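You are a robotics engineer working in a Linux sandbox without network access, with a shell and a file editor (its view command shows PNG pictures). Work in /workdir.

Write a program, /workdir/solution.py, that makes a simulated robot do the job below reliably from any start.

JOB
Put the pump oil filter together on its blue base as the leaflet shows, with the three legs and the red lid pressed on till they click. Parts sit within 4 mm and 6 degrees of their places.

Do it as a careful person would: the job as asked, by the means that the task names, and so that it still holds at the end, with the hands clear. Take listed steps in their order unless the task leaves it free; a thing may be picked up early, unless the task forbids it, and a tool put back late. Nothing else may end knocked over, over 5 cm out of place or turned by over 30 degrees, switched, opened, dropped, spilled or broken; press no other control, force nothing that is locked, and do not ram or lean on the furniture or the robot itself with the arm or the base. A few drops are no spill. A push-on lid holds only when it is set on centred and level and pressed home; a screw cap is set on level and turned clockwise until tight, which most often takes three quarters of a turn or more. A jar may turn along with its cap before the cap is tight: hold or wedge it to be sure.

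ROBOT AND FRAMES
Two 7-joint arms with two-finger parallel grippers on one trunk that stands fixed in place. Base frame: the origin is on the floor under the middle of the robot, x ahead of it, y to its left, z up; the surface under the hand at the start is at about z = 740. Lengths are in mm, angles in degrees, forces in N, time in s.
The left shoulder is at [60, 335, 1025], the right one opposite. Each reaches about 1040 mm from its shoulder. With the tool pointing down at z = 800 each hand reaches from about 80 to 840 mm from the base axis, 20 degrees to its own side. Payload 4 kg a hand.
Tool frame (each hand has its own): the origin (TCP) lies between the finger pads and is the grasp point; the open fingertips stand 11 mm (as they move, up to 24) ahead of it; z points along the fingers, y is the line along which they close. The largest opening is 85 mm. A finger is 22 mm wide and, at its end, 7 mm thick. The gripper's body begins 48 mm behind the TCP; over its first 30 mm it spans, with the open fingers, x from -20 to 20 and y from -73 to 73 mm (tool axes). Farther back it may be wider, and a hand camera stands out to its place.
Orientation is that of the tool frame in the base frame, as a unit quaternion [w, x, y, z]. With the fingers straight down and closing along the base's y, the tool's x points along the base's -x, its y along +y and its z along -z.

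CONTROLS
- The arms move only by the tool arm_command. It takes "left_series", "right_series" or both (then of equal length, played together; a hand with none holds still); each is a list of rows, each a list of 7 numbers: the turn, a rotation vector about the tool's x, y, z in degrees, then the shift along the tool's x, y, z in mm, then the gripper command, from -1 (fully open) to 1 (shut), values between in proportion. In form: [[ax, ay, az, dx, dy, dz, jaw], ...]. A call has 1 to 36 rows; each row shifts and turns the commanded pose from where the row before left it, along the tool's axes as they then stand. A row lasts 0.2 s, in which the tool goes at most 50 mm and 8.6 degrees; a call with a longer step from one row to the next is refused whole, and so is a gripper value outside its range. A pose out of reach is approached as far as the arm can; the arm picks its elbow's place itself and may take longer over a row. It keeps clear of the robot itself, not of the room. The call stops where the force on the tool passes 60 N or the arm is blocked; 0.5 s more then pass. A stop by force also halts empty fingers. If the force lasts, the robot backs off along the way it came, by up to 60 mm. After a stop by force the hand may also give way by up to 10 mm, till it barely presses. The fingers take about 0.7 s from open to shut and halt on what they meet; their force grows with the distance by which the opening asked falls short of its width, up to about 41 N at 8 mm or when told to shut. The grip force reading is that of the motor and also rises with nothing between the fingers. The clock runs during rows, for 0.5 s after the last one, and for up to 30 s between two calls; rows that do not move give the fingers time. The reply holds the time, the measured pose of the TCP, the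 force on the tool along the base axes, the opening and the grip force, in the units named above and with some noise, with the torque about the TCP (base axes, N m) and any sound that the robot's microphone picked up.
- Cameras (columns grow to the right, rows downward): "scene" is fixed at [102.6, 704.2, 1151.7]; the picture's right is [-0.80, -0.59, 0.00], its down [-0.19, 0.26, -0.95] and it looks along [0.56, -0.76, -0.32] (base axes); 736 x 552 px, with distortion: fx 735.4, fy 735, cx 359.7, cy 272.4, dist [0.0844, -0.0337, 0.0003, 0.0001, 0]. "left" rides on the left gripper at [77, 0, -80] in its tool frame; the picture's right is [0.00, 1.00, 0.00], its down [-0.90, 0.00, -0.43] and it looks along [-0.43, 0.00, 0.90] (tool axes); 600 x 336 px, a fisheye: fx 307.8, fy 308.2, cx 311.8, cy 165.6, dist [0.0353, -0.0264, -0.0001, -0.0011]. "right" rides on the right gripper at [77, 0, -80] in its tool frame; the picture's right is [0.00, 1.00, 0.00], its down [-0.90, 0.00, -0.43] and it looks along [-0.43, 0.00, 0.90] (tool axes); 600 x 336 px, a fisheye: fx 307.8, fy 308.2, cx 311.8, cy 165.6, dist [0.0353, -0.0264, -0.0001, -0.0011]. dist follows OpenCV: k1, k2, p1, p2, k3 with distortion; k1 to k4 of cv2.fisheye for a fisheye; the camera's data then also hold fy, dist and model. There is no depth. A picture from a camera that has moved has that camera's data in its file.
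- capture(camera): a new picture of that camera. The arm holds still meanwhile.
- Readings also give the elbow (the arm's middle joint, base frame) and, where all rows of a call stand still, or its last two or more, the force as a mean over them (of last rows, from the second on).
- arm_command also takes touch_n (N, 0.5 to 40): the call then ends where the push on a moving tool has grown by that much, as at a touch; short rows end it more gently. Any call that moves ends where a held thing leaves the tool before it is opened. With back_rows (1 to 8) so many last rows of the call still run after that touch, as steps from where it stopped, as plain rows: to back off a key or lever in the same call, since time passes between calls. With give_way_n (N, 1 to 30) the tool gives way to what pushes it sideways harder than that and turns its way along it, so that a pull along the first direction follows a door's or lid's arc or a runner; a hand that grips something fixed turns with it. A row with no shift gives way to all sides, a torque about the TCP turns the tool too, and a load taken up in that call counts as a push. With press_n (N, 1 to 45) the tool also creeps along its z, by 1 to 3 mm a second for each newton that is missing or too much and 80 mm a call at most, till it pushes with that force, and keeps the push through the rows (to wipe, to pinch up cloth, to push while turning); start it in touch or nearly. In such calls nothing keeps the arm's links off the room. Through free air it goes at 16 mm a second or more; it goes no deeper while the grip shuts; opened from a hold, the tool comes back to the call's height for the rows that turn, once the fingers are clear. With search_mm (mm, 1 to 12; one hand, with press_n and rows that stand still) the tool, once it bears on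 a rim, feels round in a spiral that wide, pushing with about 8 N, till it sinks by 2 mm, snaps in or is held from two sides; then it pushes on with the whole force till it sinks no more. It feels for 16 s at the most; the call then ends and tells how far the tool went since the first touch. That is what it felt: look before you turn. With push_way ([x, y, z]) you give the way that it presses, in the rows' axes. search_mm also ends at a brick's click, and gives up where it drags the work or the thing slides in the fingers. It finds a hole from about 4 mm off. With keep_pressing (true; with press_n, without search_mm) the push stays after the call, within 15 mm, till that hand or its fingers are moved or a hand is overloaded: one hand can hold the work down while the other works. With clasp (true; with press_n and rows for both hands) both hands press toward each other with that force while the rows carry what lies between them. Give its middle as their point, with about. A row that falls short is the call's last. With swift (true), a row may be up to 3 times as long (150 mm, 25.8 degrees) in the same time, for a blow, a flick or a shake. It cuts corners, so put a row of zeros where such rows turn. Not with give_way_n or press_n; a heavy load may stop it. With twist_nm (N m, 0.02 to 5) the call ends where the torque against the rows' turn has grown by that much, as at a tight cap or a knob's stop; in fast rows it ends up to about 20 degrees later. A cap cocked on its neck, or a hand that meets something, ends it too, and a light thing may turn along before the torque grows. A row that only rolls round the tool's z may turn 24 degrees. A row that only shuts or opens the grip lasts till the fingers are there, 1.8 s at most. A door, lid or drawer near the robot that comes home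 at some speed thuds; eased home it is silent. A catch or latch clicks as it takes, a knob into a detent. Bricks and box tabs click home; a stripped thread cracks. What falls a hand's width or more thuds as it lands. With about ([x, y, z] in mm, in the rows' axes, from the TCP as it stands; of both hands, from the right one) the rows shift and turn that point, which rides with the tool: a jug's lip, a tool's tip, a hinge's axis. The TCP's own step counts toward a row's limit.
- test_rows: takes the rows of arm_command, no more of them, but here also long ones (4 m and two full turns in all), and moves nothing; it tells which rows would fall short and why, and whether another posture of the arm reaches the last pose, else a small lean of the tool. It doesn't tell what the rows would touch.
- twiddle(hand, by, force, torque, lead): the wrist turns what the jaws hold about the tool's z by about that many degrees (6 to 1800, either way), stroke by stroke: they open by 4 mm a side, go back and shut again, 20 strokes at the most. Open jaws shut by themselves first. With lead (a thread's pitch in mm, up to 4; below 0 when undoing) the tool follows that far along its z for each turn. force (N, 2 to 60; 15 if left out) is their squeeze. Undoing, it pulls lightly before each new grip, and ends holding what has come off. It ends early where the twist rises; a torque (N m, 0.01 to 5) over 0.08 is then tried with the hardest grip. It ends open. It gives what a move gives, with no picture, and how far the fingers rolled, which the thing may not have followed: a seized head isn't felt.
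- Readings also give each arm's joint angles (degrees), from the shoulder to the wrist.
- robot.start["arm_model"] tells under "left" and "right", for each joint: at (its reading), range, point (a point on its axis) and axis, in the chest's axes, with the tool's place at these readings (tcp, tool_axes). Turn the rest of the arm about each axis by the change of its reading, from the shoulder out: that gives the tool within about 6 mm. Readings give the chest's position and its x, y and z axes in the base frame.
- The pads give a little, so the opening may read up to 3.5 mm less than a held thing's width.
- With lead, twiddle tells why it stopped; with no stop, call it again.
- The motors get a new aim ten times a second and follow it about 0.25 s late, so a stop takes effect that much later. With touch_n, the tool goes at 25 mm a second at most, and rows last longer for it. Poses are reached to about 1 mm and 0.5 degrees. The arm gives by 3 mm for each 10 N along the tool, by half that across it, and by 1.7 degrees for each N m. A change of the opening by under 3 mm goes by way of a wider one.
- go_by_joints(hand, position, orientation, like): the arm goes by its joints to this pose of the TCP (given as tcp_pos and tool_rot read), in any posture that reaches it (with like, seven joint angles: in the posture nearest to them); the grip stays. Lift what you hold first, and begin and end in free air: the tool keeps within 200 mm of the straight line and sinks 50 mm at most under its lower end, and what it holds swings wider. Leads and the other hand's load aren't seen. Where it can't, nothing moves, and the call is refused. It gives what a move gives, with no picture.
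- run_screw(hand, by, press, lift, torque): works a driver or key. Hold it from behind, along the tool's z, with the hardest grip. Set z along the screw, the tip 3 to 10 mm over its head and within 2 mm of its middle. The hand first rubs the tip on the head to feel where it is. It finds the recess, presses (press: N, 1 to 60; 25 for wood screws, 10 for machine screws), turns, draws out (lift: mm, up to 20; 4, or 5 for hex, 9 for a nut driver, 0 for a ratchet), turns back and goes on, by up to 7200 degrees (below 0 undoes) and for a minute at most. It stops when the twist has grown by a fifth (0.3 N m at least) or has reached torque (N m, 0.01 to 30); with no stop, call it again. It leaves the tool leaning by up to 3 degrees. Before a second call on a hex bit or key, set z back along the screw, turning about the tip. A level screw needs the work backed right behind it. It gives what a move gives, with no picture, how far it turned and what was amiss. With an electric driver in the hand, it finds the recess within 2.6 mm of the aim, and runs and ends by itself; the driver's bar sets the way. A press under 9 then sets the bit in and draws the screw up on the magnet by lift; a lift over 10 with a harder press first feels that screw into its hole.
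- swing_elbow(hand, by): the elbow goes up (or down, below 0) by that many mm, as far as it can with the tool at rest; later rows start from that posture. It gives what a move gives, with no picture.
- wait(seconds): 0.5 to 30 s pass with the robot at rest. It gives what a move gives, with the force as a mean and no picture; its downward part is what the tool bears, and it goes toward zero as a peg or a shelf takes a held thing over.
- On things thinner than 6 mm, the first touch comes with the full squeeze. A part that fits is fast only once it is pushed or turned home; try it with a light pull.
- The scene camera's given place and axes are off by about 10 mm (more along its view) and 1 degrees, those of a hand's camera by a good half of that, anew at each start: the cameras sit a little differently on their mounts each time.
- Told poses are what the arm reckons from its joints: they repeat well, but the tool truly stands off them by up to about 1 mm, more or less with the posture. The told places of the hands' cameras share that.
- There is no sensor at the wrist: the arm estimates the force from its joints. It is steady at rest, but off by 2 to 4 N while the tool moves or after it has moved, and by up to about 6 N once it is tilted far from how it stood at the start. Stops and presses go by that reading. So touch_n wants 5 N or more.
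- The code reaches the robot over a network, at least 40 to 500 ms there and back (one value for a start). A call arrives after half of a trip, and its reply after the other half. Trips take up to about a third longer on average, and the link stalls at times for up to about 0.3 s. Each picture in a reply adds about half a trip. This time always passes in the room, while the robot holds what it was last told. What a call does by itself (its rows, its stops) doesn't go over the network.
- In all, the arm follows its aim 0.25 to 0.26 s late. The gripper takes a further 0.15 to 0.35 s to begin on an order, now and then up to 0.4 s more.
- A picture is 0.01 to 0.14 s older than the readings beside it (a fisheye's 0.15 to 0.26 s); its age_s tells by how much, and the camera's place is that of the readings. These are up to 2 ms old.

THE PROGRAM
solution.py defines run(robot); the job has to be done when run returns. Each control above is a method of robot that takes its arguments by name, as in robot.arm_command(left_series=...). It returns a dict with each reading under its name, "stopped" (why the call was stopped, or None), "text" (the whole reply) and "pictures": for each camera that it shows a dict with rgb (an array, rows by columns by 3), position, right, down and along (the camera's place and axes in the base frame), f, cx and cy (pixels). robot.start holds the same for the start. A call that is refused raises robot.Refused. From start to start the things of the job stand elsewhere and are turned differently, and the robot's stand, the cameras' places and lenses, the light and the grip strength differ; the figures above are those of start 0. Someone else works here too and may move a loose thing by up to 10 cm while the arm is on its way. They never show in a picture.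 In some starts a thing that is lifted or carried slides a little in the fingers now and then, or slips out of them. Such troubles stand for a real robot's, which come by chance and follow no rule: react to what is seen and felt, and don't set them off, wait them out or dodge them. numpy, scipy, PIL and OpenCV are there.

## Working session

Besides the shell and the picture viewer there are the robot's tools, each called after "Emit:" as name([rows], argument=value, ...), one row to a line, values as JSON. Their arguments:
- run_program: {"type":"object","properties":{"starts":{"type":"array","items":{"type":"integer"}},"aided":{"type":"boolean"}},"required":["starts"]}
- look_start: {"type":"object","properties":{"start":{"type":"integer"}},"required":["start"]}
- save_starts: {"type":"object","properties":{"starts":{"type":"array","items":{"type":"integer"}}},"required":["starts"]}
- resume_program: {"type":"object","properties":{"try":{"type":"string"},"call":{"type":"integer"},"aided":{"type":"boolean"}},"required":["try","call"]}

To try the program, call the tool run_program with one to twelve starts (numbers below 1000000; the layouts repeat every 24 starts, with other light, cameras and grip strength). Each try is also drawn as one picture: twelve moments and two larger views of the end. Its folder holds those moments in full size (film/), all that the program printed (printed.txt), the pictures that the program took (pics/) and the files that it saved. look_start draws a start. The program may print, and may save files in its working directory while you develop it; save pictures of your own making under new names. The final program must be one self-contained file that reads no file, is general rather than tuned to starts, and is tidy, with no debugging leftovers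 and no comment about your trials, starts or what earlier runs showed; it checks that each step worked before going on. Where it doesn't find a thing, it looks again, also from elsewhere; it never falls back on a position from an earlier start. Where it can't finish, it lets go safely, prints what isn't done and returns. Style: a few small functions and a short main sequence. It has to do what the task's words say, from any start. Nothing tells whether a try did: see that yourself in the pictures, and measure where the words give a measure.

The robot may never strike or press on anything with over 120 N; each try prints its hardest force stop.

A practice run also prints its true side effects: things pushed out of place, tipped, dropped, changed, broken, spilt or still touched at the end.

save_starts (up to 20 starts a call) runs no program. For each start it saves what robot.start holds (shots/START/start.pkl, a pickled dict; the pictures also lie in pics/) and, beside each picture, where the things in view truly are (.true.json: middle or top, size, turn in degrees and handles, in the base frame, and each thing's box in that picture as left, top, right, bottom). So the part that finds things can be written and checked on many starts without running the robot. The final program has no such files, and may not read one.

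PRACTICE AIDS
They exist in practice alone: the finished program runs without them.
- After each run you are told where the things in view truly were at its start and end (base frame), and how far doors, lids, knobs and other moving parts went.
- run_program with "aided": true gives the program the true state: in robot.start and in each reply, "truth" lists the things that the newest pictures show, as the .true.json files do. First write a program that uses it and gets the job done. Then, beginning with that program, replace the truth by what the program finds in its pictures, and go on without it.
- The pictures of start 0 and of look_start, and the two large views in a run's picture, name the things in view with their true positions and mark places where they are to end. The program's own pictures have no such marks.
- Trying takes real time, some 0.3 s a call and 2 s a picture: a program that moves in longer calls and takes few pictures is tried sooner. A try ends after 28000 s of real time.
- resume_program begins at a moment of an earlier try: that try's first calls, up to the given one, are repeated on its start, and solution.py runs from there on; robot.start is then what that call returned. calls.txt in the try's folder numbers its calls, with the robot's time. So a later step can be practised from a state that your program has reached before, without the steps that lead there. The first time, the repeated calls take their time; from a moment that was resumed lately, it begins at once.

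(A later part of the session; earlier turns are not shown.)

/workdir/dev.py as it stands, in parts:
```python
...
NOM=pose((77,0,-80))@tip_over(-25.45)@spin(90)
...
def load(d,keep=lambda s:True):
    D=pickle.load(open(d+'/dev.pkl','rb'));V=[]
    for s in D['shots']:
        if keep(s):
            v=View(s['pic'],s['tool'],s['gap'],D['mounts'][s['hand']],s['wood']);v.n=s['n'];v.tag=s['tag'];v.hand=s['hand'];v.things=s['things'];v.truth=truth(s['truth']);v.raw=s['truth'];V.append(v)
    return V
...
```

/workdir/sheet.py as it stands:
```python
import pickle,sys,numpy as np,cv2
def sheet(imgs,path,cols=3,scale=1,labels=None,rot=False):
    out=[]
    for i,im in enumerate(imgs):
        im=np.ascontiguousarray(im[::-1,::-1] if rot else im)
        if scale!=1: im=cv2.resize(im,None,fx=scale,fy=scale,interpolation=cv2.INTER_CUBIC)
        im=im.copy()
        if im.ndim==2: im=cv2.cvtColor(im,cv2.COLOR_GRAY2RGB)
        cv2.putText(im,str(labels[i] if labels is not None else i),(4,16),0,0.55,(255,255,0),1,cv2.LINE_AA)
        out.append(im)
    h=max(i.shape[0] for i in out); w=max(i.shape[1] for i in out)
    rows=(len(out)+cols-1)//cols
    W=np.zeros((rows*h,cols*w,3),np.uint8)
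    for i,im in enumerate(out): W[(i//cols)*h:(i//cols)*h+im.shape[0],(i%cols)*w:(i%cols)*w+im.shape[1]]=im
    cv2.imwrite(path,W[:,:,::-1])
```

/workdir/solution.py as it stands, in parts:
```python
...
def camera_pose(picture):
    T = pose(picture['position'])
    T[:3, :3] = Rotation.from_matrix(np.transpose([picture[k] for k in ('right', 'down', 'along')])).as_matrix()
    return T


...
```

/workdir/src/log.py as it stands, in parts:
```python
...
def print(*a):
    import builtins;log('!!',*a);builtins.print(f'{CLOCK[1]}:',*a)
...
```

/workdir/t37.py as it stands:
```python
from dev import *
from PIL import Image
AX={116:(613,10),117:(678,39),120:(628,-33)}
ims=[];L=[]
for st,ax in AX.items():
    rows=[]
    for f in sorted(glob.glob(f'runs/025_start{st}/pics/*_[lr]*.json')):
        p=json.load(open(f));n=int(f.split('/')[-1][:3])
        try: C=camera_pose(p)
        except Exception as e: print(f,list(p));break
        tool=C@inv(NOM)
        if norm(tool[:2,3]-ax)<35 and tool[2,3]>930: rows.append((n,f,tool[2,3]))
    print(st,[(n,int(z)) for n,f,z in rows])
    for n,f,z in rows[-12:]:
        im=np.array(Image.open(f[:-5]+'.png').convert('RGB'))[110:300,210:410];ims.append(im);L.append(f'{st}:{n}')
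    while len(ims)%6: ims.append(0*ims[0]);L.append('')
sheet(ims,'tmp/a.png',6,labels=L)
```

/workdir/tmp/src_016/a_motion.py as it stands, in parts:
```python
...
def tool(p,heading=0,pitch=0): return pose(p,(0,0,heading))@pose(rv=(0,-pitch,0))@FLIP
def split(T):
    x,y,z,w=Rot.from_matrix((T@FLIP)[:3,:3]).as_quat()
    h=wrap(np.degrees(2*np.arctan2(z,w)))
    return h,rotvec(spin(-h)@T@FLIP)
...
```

Emit:
run_program(starts=[124,125,126,127,128,129,130,131,132,133,134,135])

```text
start 124: the program ran to its end; ended at 641 s after 238 calls; force stops 0; side effects: none; picture: runs/026_start124/film.png
truly, at the start (base frame, mm): filter base middle [630.0, -134.0, 753.0], turned 23.0 degrees; catch beaker middle [453.0, 271.0, 779.0], turned -97.0 degrees; cup bracket middle [592.0, 65.0, 744.0], turned -68.0 degrees; filter cup middle [428.0, -42.0, 783.0], turned -179.0 degrees; brass strainer middle [510.0, -422.0, 745.0], turned 116.0 degrees; paper cartridge middle [479.0, -142.0, 766.0], turned -126.0 degrees; spreader disc middle [491.0, -252.0, 745.0], turned 98.0 degrees; oil funnel middle [716.0, 326.0, 768.0], turned -75.0 degrees; stand leg middle [731.0, 230.0, 813.0], turned 90.0 degrees; stand leg middle [731.0, 185.0, 813.0], turned 90.0 degrees; stand leg middle [731.0, 140.0, 813.0], turned 90.0 degrees; filter lid middle [450.0, 108.0, 754.0], turned 45.0 degrees; tall rotor middle [576.0, -500.0, 752.0], turned -90.0 degrees; short rotor middle [676.0, -500.0, 748.0], turned -90.0 degrees
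truly, at the end (base frame, mm): filter base middle [630.0, -134.0, 753.0], turned 23.0 degrees; catch beaker middle [636.0, -149.0, 790.0], turned -158.0 degrees; cup bracket middle [629.0, -131.0, 861.0], turned 23.0 degrees; filter cup middle [637.0, -147.0, 886.0], turned 174.0 degrees; paper cartridge middle [637.0, -146.0, 883.0], turned -130.0 degrees; spreader disc middle [637.0, -147.0, 914.0], turned 104.0 degrees; oil funnel middle [637.0, -146.0, 957.0], turned -116.0 degrees; stand leg middle [594.0, -194.0, 812.0], turned 68.0 degrees; stand leg middle [611.0, -91.0, 812.0], turned 72.0 degrees; stand leg middle [697.0, -150.0, 812.0], turned 63.0 degrees; filter lid middle [637.0, -147.0, 934.0], turned 42.0 degrees; tall rotor middle [576.0, -500.0, 752.0], turned -90.0 degrees; tall stator middle [526.0, -600.0, 752.0], turned -90.0 degrees; short stator middle [626.0, -600.0, 748.0], turned -90.0 degrees; short rotor middle [676.0, -500.0, 748.0], turned -90.0 degrees
the lid is not where it was
The filter is put together.

start 125: the program ran to its end; ended at 464 s after 209 calls; force stops 0; side effects: none; picture: runs/026_start125/film.png
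truly, at the start (base frame, mm): filter base middle [705.0, 33.0, 753.0], turned -14.0 degrees; catch beaker middle [719.0, 310.0, 779.0], turned 107.0 degrees; cup bracket middle [445.0, 60.0, 744.0], turned -41.0 degrees; filter cup middle [685.0, -150.0, 783.0], turned -127.0 degrees; brass strainer middle [690.0, 218.0, 745.0], turned 74.0 degrees; paper cartridge middle [579.0, -124.0, 766.0], turned -119.0 degrees; spreader disc middle [705.0, -285.0, 745.0], turned -172.0 degrees; oil funnel middle [571.0, 347.0, 768.0], turned 52.0 degrees; stand leg middle [781.0, 330.0, 813.0], turned 90.0 degrees; stand leg middle [781.0, 285.0, 813.0], turned 90.0 degrees; stand leg middle [781.0, 240.0, 813.0], turned 90.0 degrees; filter lid middle [587.0, -241.0, 754.0], turned -156.0 degrees; tall rotor middle [626.0, -400.0, 752.0], turned -90.0 degrees; tall stator middle [576.0, -500.0, 752.0], turned -90.0 degrees; short rotor middle [726.0, -400.0, 748.0], turned -90.0 degrees; short stator middle [676.0, -500.0, 748.0], turned -90.0 degrees
truly, at the end (base frame, mm): filter base middle [705.0, 33.0, 753.0], turned -14.0 degrees; catch beaker middle [703.0, 18.0, 790.0], turned 99.0 degrees; cup bracket middle [707.0, 36.0, 861.0], turned -14.0 degrees; filter cup middle [703.0, 19.0, 886.0], turned -125.0 degrees; brass strainer middle [703.0, 20.0, 852.0], turned 71.0 degrees; paper cartridge middle [704.0, 19.0, 883.0], turned -130.0 degrees; spreader disc middle [704.0, 18.0, 914.0], turned -157.0 degrees; oil funnel middle [704.0, 19.0, 957.0], turned 52.0 degrees; stand leg middle [641.0, 6.0, 812.0], turned 86.0 degrees; stand leg middle [716.0, 79.0, 812.0], turned 85.0 degrees; stand leg middle [750.0, -20.0, 812.0], turned 44.0 degrees; filter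 lid middle [703.0, 19.0, 934.0], turned -86.0 degrees; tall stator middle [576.0, -500.0, 752.0], turned -90.0 degrees; tall rotor middle [626.0, -400.0, 752.0], turned -90.0 degrees; end cover middle [571.0, -660.0, 749.0], turned -90.0 degrees; short stator middle [676.0, -500.0, 748.0], turned -90.0 degrees
The filter is put together.

start 126: the program ran to its end; ended at 651 s after 296 calls; force stops 0; side effects: none; picture: runs/026_start126/film.png
truly, at the start (base frame, mm): filter base middle [669.0, -43.0, 753.0], turned -20.0 degrees; catch beaker middle [666.0, 396.0, 779.0], turned -151.0 degrees; cup bracket middle [522.0, 139.0, 744.0], turned 80.0 degrees; filter cup middle [651.0, -205.0, 783.0], turned 57.0 degrees; brass strainer middle [515.0, -77.0, 745.0], turned -21.0 degrees; paper cartridge middle [502.0, 13.0, 766.0], turned -169.0 degrees; spreader disc middle [501.0, -157.0, 745.0], turned -157.0 degrees; oil funnel middle [475.0, 120.0, 768.0], turned -23.0 degrees; stand leg middle [731.0, 280.0, 813.0], turned 90.0 degrees; stand leg middle [731.0, 235.0, 813.0], turned 90.0 degrees; stand leg middle [731.0, 190.0, 813.0], turned 90.0 degrees; filter lid middle [418.0, -59.0, 754.0], turned 92.0 degrees; tall rotor middle [576.0, -450.0, 752.0], turned -90.0 degrees; tall stator middle [526.0, -550.0, 752.0], turned -90.0 degrees; short rotor middle [676.0, -450.0, 748.0], turned -90.0 degrees; short stator middle [626.0, -550.0, 748.0], turned -90.0 degrees
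truly, at the end (base frame, mm): filter base middle [669.0, -43.0, 753.0], turned -20.0 degrees; catch beaker middle [664.0, -56.0, 790.0], turned 166.0 degrees; cup bracket middle [671.0, -41.0, 861.0], turned -20.0 degrees; filter cup middle [666.0, -57.0, 886.0], turned 63.0 degrees; brass strainer middle [665.0, -58.0, 852.0], turned -30.0 degrees; paper cartridge middle [666.0, -57.0, 883.0], turned -159.0 degrees; spreader disc middle [667.0, -57.0, 914.0], turned -140.0 degrees; oil funnel middle [667.0, -58.0, 957.0], turned -93.0 degrees; stand leg middle [603.0, -63.0, 812.0], turned 81.0 degrees; stand leg middle [685.0, 1.0, 812.0], turned 109.0 degrees; stand leg middle [708.0, -100.0, 812.0], turned 37.0 degrees; filter lid middle [666.0, -57.0, 934.0], turned 29.0 degrees; tall stator middle [526.0, -550.0, 752.0], turned -90.0 degrees; tall rotor middle [576.0, -450.0, 752.0], turned -90.0 degrees; short stator middle [626.0, -550.0, 748.0], turned -90.0 degrees; short rotor middle [676.0, -450.0, 748.0], turned -90.0 degrees
the bracket is not where it was
the cup slipped out
The filter is put together.

start 127: the program ran to its end; ended at 496 s after 226 calls; force stops 0; side effects: none; picture: runs/026_start127/film.png
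truly, at the start (base frame, mm): filter base middle [437.0, -12.0, 753.0], turned 89.0 degrees; catch beaker middle [674.0, 282.0, 779.0], turned -12.0 degrees; cup bracket middle [440.0, 206.0, 744.0], turned 83.0 degrees; filter cup middle [664.0, -291.0, 783.0], turned 180.0 degrees; brass strainer middle [635.0, -189.0, 745.0], turned -38.0 degrees; paper cartridge middle [665.0, 29.0, 766.0], turned 169.0 degrees; spreader disc middle [652.0, 160.0, 745.0], turned -49.0 degrees; oil funnel middle [577.0, 286.0, 768.0], turned 102.0 degrees; stand leg middle [731.0, 330.0, 813.0], turned 90.0 degrees; stand leg middle [731.0, 285.0, 813.0], turned 90.0 degrees; stand leg middle [731.0, 240.0, 813.0], turned 90.0 degrees; filter lid middle [580.0, -66.0, 754.0], turned 137.0 degrees; tall rotor middle [576.0, -400.0, 752.0], turned -90.0 degrees; short rotor middle [676.0, -400.0, 748.0], turned -90.0 degrees; tall stator middle [526.0, -500.0, 752.0], turned -90.0 degrees; filter leaflet middle [872.0, 32.0, 873.0], turned -89.0 degrees
truly, at the end (base frame, mm): filter base middle [437.0, -12.0, 753.0], turned 89.0 degrees; catch beaker middle [452.0, -13.0, 790.0], turned -18.0 degrees; cup bracket middle [435.0, -12.0, 861.0], turned 89.0 degrees; filter cup middle [454.0, -12.0, 886.0], turned -162.0 degrees; brass strainer middle [453.0, -13.0, 852.0], turned -46.0 degrees; paper cartridge middle [454.0, -13.0, 883.0], turned 158.0 degrees; spreader disc middle [454.0, -13.0, 914.0], turned -52.0 degrees; oil funnel middle [455.0, -12.0, 957.0], turned 94.0 degrees; stand leg middle [477.0, -69.0, 812.0], turned 74.0 degrees; stand leg middle [390.0, -10.0, 812.0], turned 85.0 degrees; stand leg middle [480.0, 43.0, 812.0], turned 87.0 degrees; filter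 lid middle [454.0, -12.0, 934.0], turned 134.0 degrees; tall stator middle [526.0, -500.0, 752.0], turned -90.0 degrees; tall rotor middle [576.0, -400.0, 752.0], turned -90.0 degrees; short stator middle [626.0, -500.0, 748.0], turned -90.0 degrees; end cover middle [521.0, -660.0, 749.0], turned -90.0 degrees
the lid is not where it was
The filter is put together.

start 128: the program ran to its end; ended at 587 s after 275 calls; force stops 0; side effects: none; picture: runs/026_start128/film.png
truly, at the start (base frame, mm): filter base middle [652.0, -1.0, 753.0], turned 105.0 degrees; catch beaker middle [579.0, 298.0, 779.0], turned 127.0 degrees; cup bracket middle [401.0, 122.0, 744.0], turned 41.0 degrees; filter cup middle [367.0, -52.0, 783.0], turned 48.0 degrees; brass strainer middle [514.0, -73.0, 745.0], turned 1.0 degrees; paper cartridge middle [578.0, 148.0, 766.0], turned -7.0 degrees; spreader disc middle [495.0, -188.0, 745.0], turned 19.0 degrees; oil funnel middle [451.0, 53.0, 768.0], turned 69.0 degrees; stand leg middle [731.0, 380.0, 813.0], turned 90.0 degrees; stand leg middle [731.0, 335.0, 813.0], turned 90.0 degrees; stand leg middle [731.0, 290.0, 813.0], turned 90.0 degrees; filter lid middle [642.0, -267.0, 754.0], turned 175.0 degrees; tall rotor middle [576.0, -350.0, 752.0], turned -90.0 degrees; short rotor middle [676.0, -350.0, 748.0], turned -90.0 degrees; tall stator middle [526.0, -450.0, 752.0], turned -90.0 degrees; short stator middle [626.0, -450.0, 748.0], turned -90.0 degrees
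truly, at the end (base frame, mm): filter base middle [652.0, -1.0, 753.0], turned 105.0 degrees; catch beaker middle [667.0, 2.0, 790.0], turned 119.0 degrees; cup bracket middle [650.0, -2.0, 861.0], turned 105.0 degrees; filter cup middle [668.0, 2.0, 886.0], turned 135.0 degrees; brass strainer middle [667.0, 0.0, 852.0], turned 13.0 degrees; paper cartridge middle [668.0, 2.0, 883.0], turned 5.0 degrees; spreader disc middle [668.0, 2.0, 914.0], turned 10.0 degrees; oil funnel middle [668.0, 1.0, 957.0], turned 12.0 degrees; stand leg middle [706.0, -45.0, 812.0], turned 67.0 degrees; stand leg middle [606.0, -13.0, 812.0], turned 88.0 degrees; stand leg middle [677.0, 63.0, 812.0], turned 63.0 degrees; filter lid middle [668.0, 2.0, 934.0], turned -122.0 degrees; tall stator middle [526.0, -450.0, 752.0], turned -90.0 degrees; tall rotor middle [576.0, -350.0, 752.0], turned -90.0 degrees; end cover middle [521.0, -610.0, 749.0], turned -90.0 degrees; short stator middle [626.0, -450.0, 748.0], turned -90.0 degrees
the funnel did not go into its place
The filter is put together.

start 129: the program ran to its end; ended at 526 s after 242 calls; force stops 0; side effects: none; picture: runs/026_start129/film.png
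truly, at the start (base frame, mm): filter base middle [665.0, -118.0, 753.0], turned 9.0 degrees; catch beaker middle [631.0, 284.0, 779.0], turned -17.0 degrees; cup bracket middle [594.0, 60.0, 744.0], turned -99.0 degrees; filter cup middle [440.0, -262.0, 783.0], turned 147.0 degrees; brass strainer middle [429.0, 30.0, 745.0], turned -91.0 degrees; paper cartridge middle [765.0, -288.0, 766.0], turned -39.0 degrees; spreader disc middle [510.0, -132.0, 745.0], turned 0.0 degrees; oil funnel middle [660.0, 66.0, 768.0], turned -161.0 degrees; stand leg middle [731.0, 280.0, 813.0], turned 90.0 degrees; stand leg middle [731.0, 235.0, 813.0], turned 90.0 degrees; stand leg middle [731.0, 190.0, 813.0], turned 90.0 degrees; filter lid middle [615.0, -336.0, 754.0], turned -169.0 degrees; tall rotor middle [576.0, -450.0, 752.0], turned -90.0 degrees; filter leaflet middle [868.0, 61.0, 873.0], turned -89.0 degrees; short rotor middle [676.0, -450.0, 748.0], turned -90.0 degrees; tall stator middle [526.0, -550.0, 752.0], turned -90.0 degrees
truly, at the end (base frame, mm): filter base middle [665.0, -118.0, 753.0], turned 9.0 degrees; catch beaker middle [667.0, -132.0, 790.0], turned -53.0 degrees; cup bracket middle [665.0, -114.0, 861.0], turned 9.0 degrees; filter cup middle [668.0, -132.0, 886.0], turned 157.0 degrees; paper cartridge middle [669.0, -131.0, 883.0], turned -47.0 degrees; spreader disc middle [669.0, -132.0, 914.0], turned -29.0 degrees; oil funnel middle [667.0, -132.0, 957.0], turned -163.0 degrees; stand leg middle [616.0, -167.0, 812.0], turned 77.0 degrees; stand leg middle [658.0, -72.0, 812.0], turned 12.0 degrees; stand leg middle [727.0, -150.0, 812.0], turned 39.0 degrees; filter lid middle [668.0, -132.0, 934.0], turned -162.0 degrees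; tall stator middle [526.0, -550.0, 752.0], turned -90.0 degrees; tall rotor middle [576.0, -450.0, 752.0], turned -90.0 degrees; short stator middle [626.0, -550.0, 748.0], turned -90.0 degrees; short rotor middle [676.0, -450.0, 748.0], turned -90.0 degrees; end cover middle [521.0, -710.0, 749.0], turned -90.0 degrees
the cup is not where it was
The filter is put together.

start 130: the program ran to its end; ended at 511 s after 221 calls; force stops 0; side effects: none; picture: runs/026_start130/film.png
truly, at the start (base frame, mm): filter base middle [647.0, 21.0, 753.0], turned -91.0 degrees; catch beaker middle [545.0, 427.0, 779.0], turned -180.0 degrees; cup bracket middle [593.0, 217.0, 744.0], turned 151.0 degrees; filter cup middle [714.0, -130.0, 783.0], turned -44.0 degrees; brass strainer middle [531.0, -324.0, 745.0], turned 102.0 degrees; paper cartridge middle [550.0, -103.0, 766.0], turned 169.0 degrees; spreader disc middle [440.0, -8.0, 745.0], turned 28.0 degrees; oil funnel middle [598.0, 233.0, 761.0], turned 139.0 degrees; stand leg middle [731.0, 330.0, 813.0], turned 90.0 degrees; stand leg middle [731.0, 285.0, 813.0], turned 90.0 degrees; stand leg middle [731.0, 240.0, 813.0], turned 90.0 degrees; filter lid middle [524.0, 89.0, 754.0], turned 89.0 degrees; tall rotor middle [576.0, -400.0, 752.0], turned -90.0 degrees; filter leaflet middle [897.0, 45.0, 873.0], turned -90.0 degrees
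truly, at the end (base frame, mm): filter base middle [648.0, 21.0, 753.0], turned -91.0 degrees; catch beaker middle [633.0, 21.0, 790.0], turned 170.0 degrees; cup bracket middle [651.0, 21.0, 861.0], turned -91.0 degrees; filter cup middle [634.0, 22.0, 886.0], turned -47.0 degrees; paper cartridge middle [634.0, 23.0, 883.0], turned 172.0 degrees; spreader disc middle [635.0, 23.0, 914.0], turned 28.0 degrees; oil funnel middle [635.0, 22.0, 957.0], turned 137.0 degrees; stand leg middle [607.0, 77.0, 812.0], turned 59.0 degrees; stand leg middle [695.0, 20.0, 812.0], turned 62.0 degrees; stand leg middle [606.0, -35.0, 812.0], turned 87.0 degrees; filter lid middle [634.0, 22.0, 934.0], turned 81.0 degrees; tall stator middle [526.0, -500.0, 752.0], turned -90.0 degrees; tall rotor middle [576.0, -400.0, 752.0], turned -90.0 degrees; short stator middle [626.0, -500.0, 748.0], turned -90.0 degrees; end cover middle [521.0, -660.0, 749.0], turned -90.0 degrees; short rotor middle [676.0, -400.0, 748.0], turned -90.0 degrees
The filter is put together.

start 131: the program ran to its end; ended at 457 s after 202 calls; force stops 0; side effects: none; picture: runs/026_start131/film.png
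truly, at the start (base frame, mm): filter base middle [675.0, 35.0, 753.0], turned -91.0 degrees; catch beaker middle [497.0, -34.0, 779.0], turned 127.0 degrees; cup bracket middle [613.0, 213.0, 744.0], turned -75.0 degrees; filter cup middle [695.0, -110.0, 783.0], turned -110.0 degrees; brass strainer middle [589.0, -148.0, 745.0], turned -110.0 degrees; paper cartridge middle [808.0, -186.0, 766.0], turned 53.0 degrees; spreader disc middle [360.0, -210.0, 745.0], turned 149.0 degrees; oil funnel middle [725.0, 424.0, 768.0], turned -7.0 degrees; stand leg middle [731.0, 330.0, 813.0], turned 90.0 degrees; stand leg middle [731.0, 285.0, 813.0], turned 90.0 degrees; stand leg middle [731.0, 240.0, 813.0], turned 90.0 degrees; filter lid middle [485.0, -136.0, 754.0], turned 113.0 degrees; filter leaflet middle [871.0, 97.0, 873.0], turned -90.0 degrees; tall rotor middle [576.0, -400.0, 752.0], turned -90.0 degrees
truly, at the end (base frame, mm): filter base middle [675.0, 35.0, 753.0], turned -91.0 degrees; catch beaker middle [661.0, 35.0, 790.0], turned 131.0 degrees; cup bracket middle [679.0, 35.0, 861.0], turned -91.0 degrees; filter cup middle [661.0, 35.0, 886.0], turned -116.0 degrees; paper cartridge middle [662.0, 35.0, 883.0], turned 67.0 degrees; spreader disc middle [661.0, 34.0, 914.0], turned 157.0 degrees; oil funnel middle [661.0, 36.0, 957.0], turned -64.0 degrees; stand leg middle [635.0, 92.0, 812.0], turned 75.0 degrees; stand leg middle [722.0, 35.0, 812.0], turned 56.0 degrees; stand leg middle [633.0, -20.0, 812.0], turned 81.0 degrees; filter lid middle [661.0, 35.0, 934.0], turned 112.0 degrees; tall stator middle [526.0, -500.0, 752.0], turned -90.0 degrees; tall rotor middle [576.0, -400.0, 752.0], turned -90.0 degrees; short stator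 middle [626.0, -500.0, 748.0], turned -90.0 degrees; end cover middle [521.0, -660.0, 749.0], turned -90.0 degrees; short rotor middle [676.0, -400.0, 748.0], turned -90.0 degrees
The filter is put together.

start 132: the program ran to its end; ended at 534 s after 208 calls; force stops 0; side effects: none; picture: runs/026_start132/film.png
truly, at the start (base frame, mm): filter base middle [654.0, 66.0, 753.0], turned -15.0 degrees; catch beaker middle [803.0, 385.0, 779.0], turned 21.0 degrees; cup bracket middle [417.0, 38.0, 744.0], turned -173.0 degrees; filter cup middle [675.0, -160.0, 783.0], turned 8.0 degrees; brass strainer middle [491.0, -75.0, 745.0], turned -59.0 degrees; paper cartridge middle [585.0, -90.0, 766.0], turned -18.0 degrees; spreader disc middle [392.0, -200.0, 745.0], turned 62.0 degrees; oil funnel middle [477.0, 177.0, 768.0], turned 173.0 degrees; stand leg middle [731.0, 330.0, 813.0], turned 90.0 degrees; stand leg middle [731.0, 285.0, 813.0], turned 90.0 degrees; stand leg middle [731.0, 240.0, 813.0], turned 90.0 degrees; filter lid middle [661.0, -267.0, 754.0], turned 5.0 degrees; tall rotor middle [576.0, -400.0, 752.0], turned -90.0 degrees; tall stator middle [526.0, -500.0, 752.0], turned -90.0 degrees; short stator middle [626.0, -500.0, 748.0], turned -90.0 degrees; middle plate middle [726.0, -500.0, 745.0], turned -90.0 degrees
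truly, at the end (base frame, mm): filter base middle [654.0, 66.0, 753.0], turned -15.0 degrees; catch beaker middle [651.0, 51.0, 790.0], turned 15.0 degrees; cup bracket middle [655.0, 69.0, 861.0], turned -15.0 degrees; filter cup middle [652.0, 51.0, 886.0], turned 4.0 degrees; oil funnel middle [652.0, 51.0, 957.0], turned 166.0 degrees; stand leg middle [589.0, 40.0, 812.0], turned 83.0 degrees; stand leg middle [666.0, 111.0, 812.0], turned 94.0 degrees; stand leg middle [698.0, 12.0, 812.0], turned 92.0 degrees; filter lid middle [652.0, 51.0, 934.0], turned 0.0 degrees; tall stator middle [526.0, -500.0, 752.0], turned -90.0 degrees; tall rotor middle [576.0, -400.0, 752.0], turned -90.0 degrees; short stator middle [626.0, -500.0, 748.0], turned -90.0 degrees; end cover middle [521.0, -660.0, 749.0], turned -90.0 degrees; short rotor middle [676.0, -400.0, 748.0], turned -90.0 degrees; middle plate middle [726.0, -500.0, 745.0], turned -90.0 degrees
The filter is put together.

start 133: the program ran to its end; ended at 476 s after 204 calls; force stops 0; side effects: none; picture: runs/026_start133/film.png
truly, at the start (base frame, mm): filter base middle [496.0, 129.0, 753.0], turned 166.0 degrees; catch beaker middle [648.0, 353.0, 779.0], turned 28.0 degrees; cup bracket middle [491.0, 348.0, 744.0], turned -35.0 degrees; filter cup middle [679.0, -107.0, 783.0], turned -4.0 degrees; brass strainer middle [701.0, 133.0, 745.0], turned -1.0 degrees; paper cartridge middle [500.0, -29.0, 766.0], turned -14.0 degrees; spreader disc middle [572.0, -231.0, 745.0], turned -138.0 degrees; oil funnel middle [634.0, 10.0, 768.0], turned 77.0 degrees; stand leg middle [731.0, 380.0, 813.0], turned 90.0 degrees; stand leg middle [731.0, 335.0, 813.0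], turned 90.0 degrees; stand leg middle [731.0, 290.0, 813.0], turned 90.0 degrees; filter lid middle [564.0, -145.0, 754.0], turned 3.0 degrees; tall rotor middle [576.0, -350.0, 752.0], turned -90.0 degrees; short rotor middle [676.0, -350.0, 748.0], turned -90.0 degrees; tall stator middle [526.0, -450.0, 752.0], turned -90.0 degrees; short stator middle [626.0, -450.0, 748.0], turned -90.0 degrees
truly, at the end (base frame, mm): filter base middle [496.0, 129.0, 753.0], turned 166.0 degrees; catch beaker middle [500.0, 143.0, 790.0], turned 16.0 degrees; cup bracket middle [496.0, 126.0, 861.0], turned 166.0 degrees; filter cup middle [501.0, 142.0, 886.0], turned -1.0 degrees; paper cartridge middle [502.0, 142.0, 883.0], turned -24.0 degrees; spreader disc middle [502.0, 143.0, 914.0], turned -145.0 degrees; oil funnel middle [501.0, 142.0, 957.0], turned 77.0 degrees; stand leg middle [560.0, 155.0, 812.0], turned 87.0 degrees; stand leg middle [484.0, 83.0, 812.0], turned 45.0 degrees; stand leg middle [452.0, 182.0, 812.0], turned 95.0 degrees; filter lid middle [501.0, 142.0, 934.0], turned 9.0 degrees; tall stator middle [526.0, -450.0, 752.0], turned -90.0 degrees; tall rotor middle [576.0, -350.0, 752.0], turned -90.0 degrees; end cover middle [521.0, -610.0, 749.0], turned -90.0 degrees; short stator middle [626.0, -450.0, 748.0], turned -90.0 degrees; short rotor middle [676.0, -350.0, 748.0], turned -90.0 degrees
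The filter is put together.

start 134: the program ran to its end; ended at 523 s after 235 calls; force stops 0; side effects: none; picture: runs/026_start134/film.png
truly, at the start (base frame, mm): filter base middle [665.0, 52.0, 753.0], turned 64.0 degrees; catch beaker middle [739.0, 446.0, 779.0], turned 94.0 degrees; cup bracket middle [550.0, 274.0, 744.0], turned 176.0 degrees; filter cup middle [517.0, 86.0, 783.0], turned 104.0 degrees; brass strainer middle [557.0, -316.0, 745.0], turned -131.0 degrees; paper cartridge middle [402.0, -135.0, 766.0], turned -167.0 degrees; spreader disc middle [695.0, -210.0, 745.0], turned -138.0 degrees; oil funnel middle [480.0, 305.0, 757.0], turned 45.0 degrees; stand leg middle [731.0, 330.0, 813.0], turned 90.0 degrees; stand leg middle [731.0, 285.0, 813.0], turned 90.0 degrees; stand leg middle [731.0, 240.0, 813.0], turned 90.0 degrees; filter lid middle [502.0, -66.0, 754.0], turned -107.0 degrees; tall rotor middle [576.0, -400.0, 752.0], turned -90.0 degrees; short rotor middle [676.0, -400.0, 748.0], turned -90.0 degrees; tall stator middle [526.0, -500.0, 752.0], turned -90.0 degrees; short stator middle [626.0, -500.0, 748.0], turned -90.0 degrees
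truly, at the end (base frame, mm): filter base middle [665.0, 52.0, 753.0], turned 64.0 degrees; catch beaker middle [679.0, 46.0, 790.0], turned 80.0 degrees; cup bracket middle [663.0, 53.0, 861.0], turned 64.0 degrees; filter cup middle [680.0, 45.0, 886.0], turned 109.0 degrees; oil funnel middle [680.0, 45.0, 957.0], turned 154.0 degrees; stand leg middle [678.0, -16.0, 812.0], turned 78.0 degrees; stand leg middle [623.0, 73.0, 812.0], turned 84.0 degrees; filter lid middle [680.0, 45.0, 934.0], turned -106.0 degrees; tall stator middle [526.0, -500.0, 752.0], turned -90.0 degrees; tall rotor middle [576.0, -400.0, 752.0], turned -90.0 degrees; short stator middle [626.0, -500.0, 748.0], turned -90.0 degrees; end cover middle [521.0, -660.0, 749.0], turned -90.0 degrees; short rotor middle [676.0, -400.0, 748.0], turned -90.0 degrees; middle plate middle [726.0, -500.0, 745.0], turned -90.0 degrees
The filter is put together.

start 135: the program ran to its end; ended at 476 s after 213 calls; force stops 0; side effects: none; picture: runs/026_start135/film.png
truly, at the start (base frame, mm): filter base middle [690.0, -47.0, 753.0], turned 0.0 degrees; catch beaker middle [633.0, 261.0, 779.0], turned -169.0 degrees; cup bracket middle [475.0, 98.0, 744.0], turned 179.0 degrees; filter cup middle [686.0, -278.0, 783.0], turned 85.0 degrees; brass strainer middle [511.0, -141.0, 745.0], turned -5.0 degrees; paper cartridge middle [645.0, -178.0, 766.0], turned 124.0 degrees; spreader disc middle [411.0, -58.0, 745.0], turned -144.0 degrees; oil funnel middle [474.0, 77.0, 777.0], turned 142.0 degrees; stand leg middle [731.0, 280.0, 813.0], turned 90.0 degrees; stand leg middle [731.0, 235.0, 813.0], turned 90.0 degrees; stand leg middle [731.0, 190.0,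 813.0], turned 90.0 degrees; filter lid middle [549.0, -276.0, 754.0], turned 64.0 degrees; tall rotor middle [576.0, -450.0, 752.0], turned -90.0 degrees; short rotor middle [676.0, -450.0, 748.0], turned -90.0 degrees; tall stator middle [526.0, -550.0, 752.0], turned -90.0 degrees
truly, at the end (base frame, mm): filter base middle [691.0, -47.0, 753.0], turned 0.0 degrees; catch beaker middle [691.0, -61.0, 790.0], turned -172.0 degrees; cup bracket middle [691.0, -44.0, 861.0], turned 0.0 degrees; filter cup middle [692.0, -62.0, 886.0], turned 126.0 degrees; brass strainer middle [693.0, -61.0, 852.0], turned 10.0 degrees; paper cartridge middle [693.0, -61.0, 883.0], turned 117.0 degrees; spreader disc middle [694.0, -62.0, 914.0], turned -104.0 degrees; oil funnel middle [693.0, -61.0, 957.0], turned 147.0 degrees; stand leg middle [634.0, -87.0, 812.0], turned 75.0 degrees; stand leg middle [691.0, 0.0, 812.0], turned 87.0 degrees; stand leg middle [746.0, -88.0, 812.0], turned 56.0 degrees; filter lid middle [692.0, -62.0, 934.0], turned 59.0 degrees; tall stator middle [526.0, -550.0, 752.0], turned -90.0 degrees; tall rotor middle [576.0, -450.0, 752.0], turned -90.0 degrees; short stator middle [626.0, -550.0, 748.0], turned -90.0 degrees; short rotor middle [676.0, -450.0, 748.0], turned -90.0 degrees
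The filter is put together.
```

```bash
cd /workdir && sed -i 's/^AX=.*/AX={132:(652,51),134:(680,45)}/; s/025_start/026_start/' t37.py && python t37.py && cp tmp/a.png tmp/b.png && python - <<'E'
from dev import *
from PIL import Image
F=sorted(glob.glob('runs/026_start128/pics/*_[lr]*.json'))
rows=[]
for f in F:
    p=json.load(open(f));tool=camera_pose(p)@inv(NOM);rows.append((int(f.split('/')[-1][:3]),f,tool[:3,3]))
print([(n,f[-9:-5],np.round(t).astype(int).tolist()) for n,f,t in rows if n>30][-46:])
E
cmp solution.py runs/026_start128/solution.py && cmp solution.py tmp/clean_v2.py && echo same
```

```text
132 [(16, 950), (19, 938), (21, 950), (141, 977), (147, 992), (160, 989), (162, 989), (167, 1025), (178, 1027), (184, 1026), (195, 989), (200, 1025), (213, 988), (220, 987), (233, 1043), (238, 1059)]
134 [(15, 934), (20, 933), (122, 969), (165, 977), (168, 939), (170, 977), (176, 992), (189, 993), (195, 1026), (208, 1027), (213, 1026), (225, 992), (230, 1026), (243, 986), (249, 987), (260, 1045), (265, 1060)]
[(166, 'left', [511, -72, 823]), (169, 'left', [509, -71, 765]), (173, 'left', [665, 3, 991]), (179, 'left', [665, 2, 1025]), (181, 'left', [674, 94, 1085]), (183, 'left', [575, 149, 861]), (185, 'left', [574, 151, 801]), (190, 'left', [665, 3, 1026]), (195, 'left', [664, 5, 1026]), (197, 'left', [669, 90, 1087]), (202, 'ight', [492, -191, 826]), (204, 'ight', [491, -192, 766]), (208, 'ight', [664, 1, 992]), (214, 'ight', [663, -2, 1026]), (216, 'ight', [666, -89, 1087]), (218, 'ight', [640, -264, 831]), (220, 'ight', [637, -263, 763]), (225, 'ight', [661, 2, 989]), (228, 'ight', [663, 2, 947]), (232, 'ight', [663, 1, 992]), (234, 'ight', [687, -86, 1053]), (239, 'left', [664, 2, 1014]), (241, 'left', [665, 5, 944]), (247, 'left', [661, 8, 989]), (249, 'left',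 [654, 53, 1050]), (251, 'left', [729, 228, 874]), (254, 'left', [729, 227, 814]), (258, 'left', [656, 7, 1045]), (260, 'left', [657, 8, 1047]), (262, 'left', [656, 8, 1046]), (264, 'left', [656, 7, 1046]), (266, 'left', [655, 7, 1045]), (268, 'left', [657, 7, 1045]), (270, 'left', [657, 8, 1046]), (273, 'left', [728, 230, 867]), (279, 'left', [470, 220, 1039]), (281, 'left', [600, 199, 1039]), (283, 'left', [740, 200, 1040]), (287, 'ight', [469, -219, 1040]), (289, 'ight', [600, -199, 1039]), (292, 'ight', [739, -200, 1041]), (296, 'left', [726, 232, 875]), (298, 'left', [724, 232, 815]), (302, 'left', [659, 2, 1046]), (308, 'left', [661, 2, 1061]), (310, 'left', [686, 89, 1120])]
same
```

View /workdir/tmp/b.png

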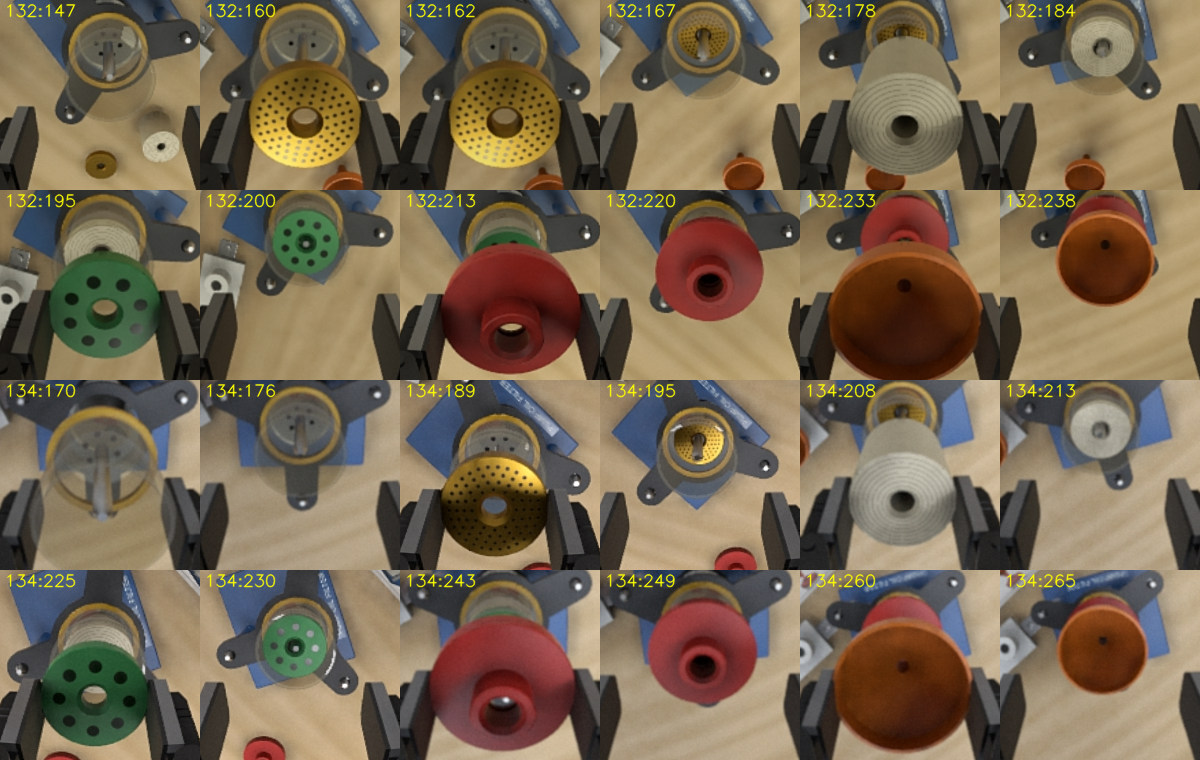

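```bash
cd /workdir && python - <<'E'
from dev import *
from PIL import Image
N=[(228,'right'),(232,'right'),(247,'left'),(254,'left'),(258,'left'),(262,'left'),(270,'left'),(273,'left'),(298,'left'),(302,'left'),(308,'left'),(310,'left')]
sheet([np.array(Image.open(f'runs/026_start128/pics/{n}_{h}.png').convert('RGB'))[60:320,170:450] for n,h in N],'tmp/a.png',4,labels=[str(n) for n,h in N])
E
cat runs/02[56]_start*/printed.txt | grep -v "put together" | sort | uniq -c
```

```text
      1 the beaker is not where it was
      1 the bracket is not where it was
      1 the cup is not where it was
      2 the cup slipped out
      1 the funnel did not go into its place
      1 the leg slipped out
      2 the lid is not where it was
      1 the strainer slipped out
```

View /workdir/tmp/a.png

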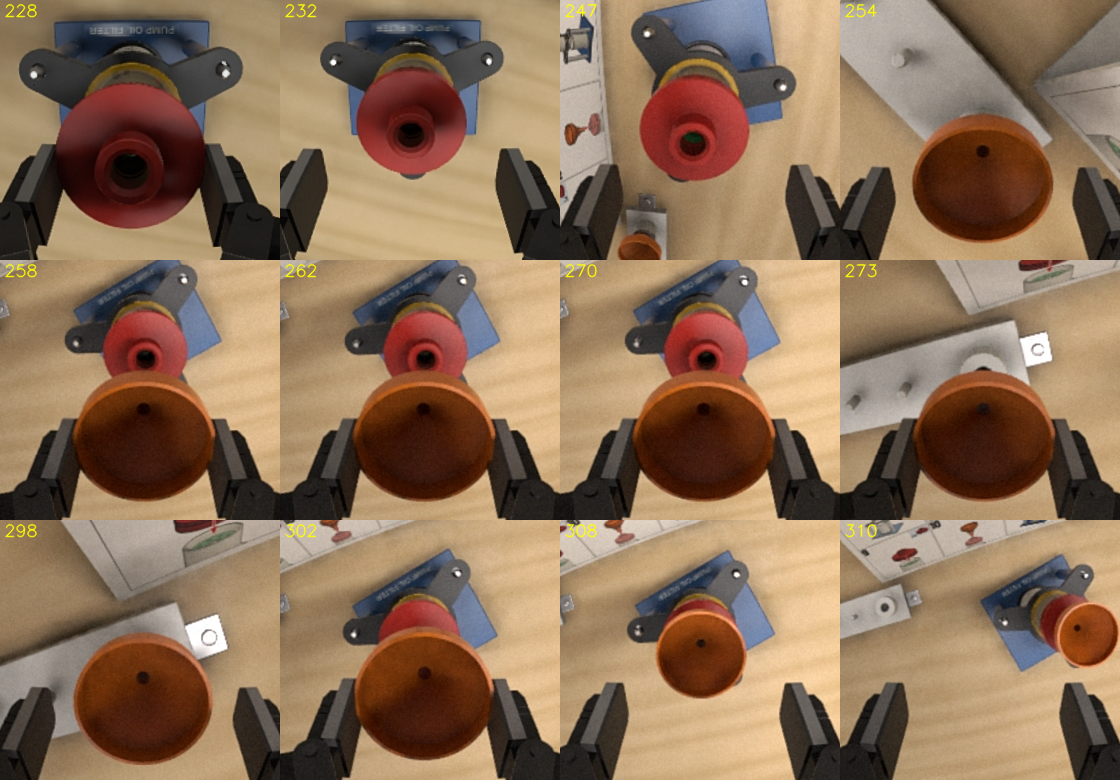

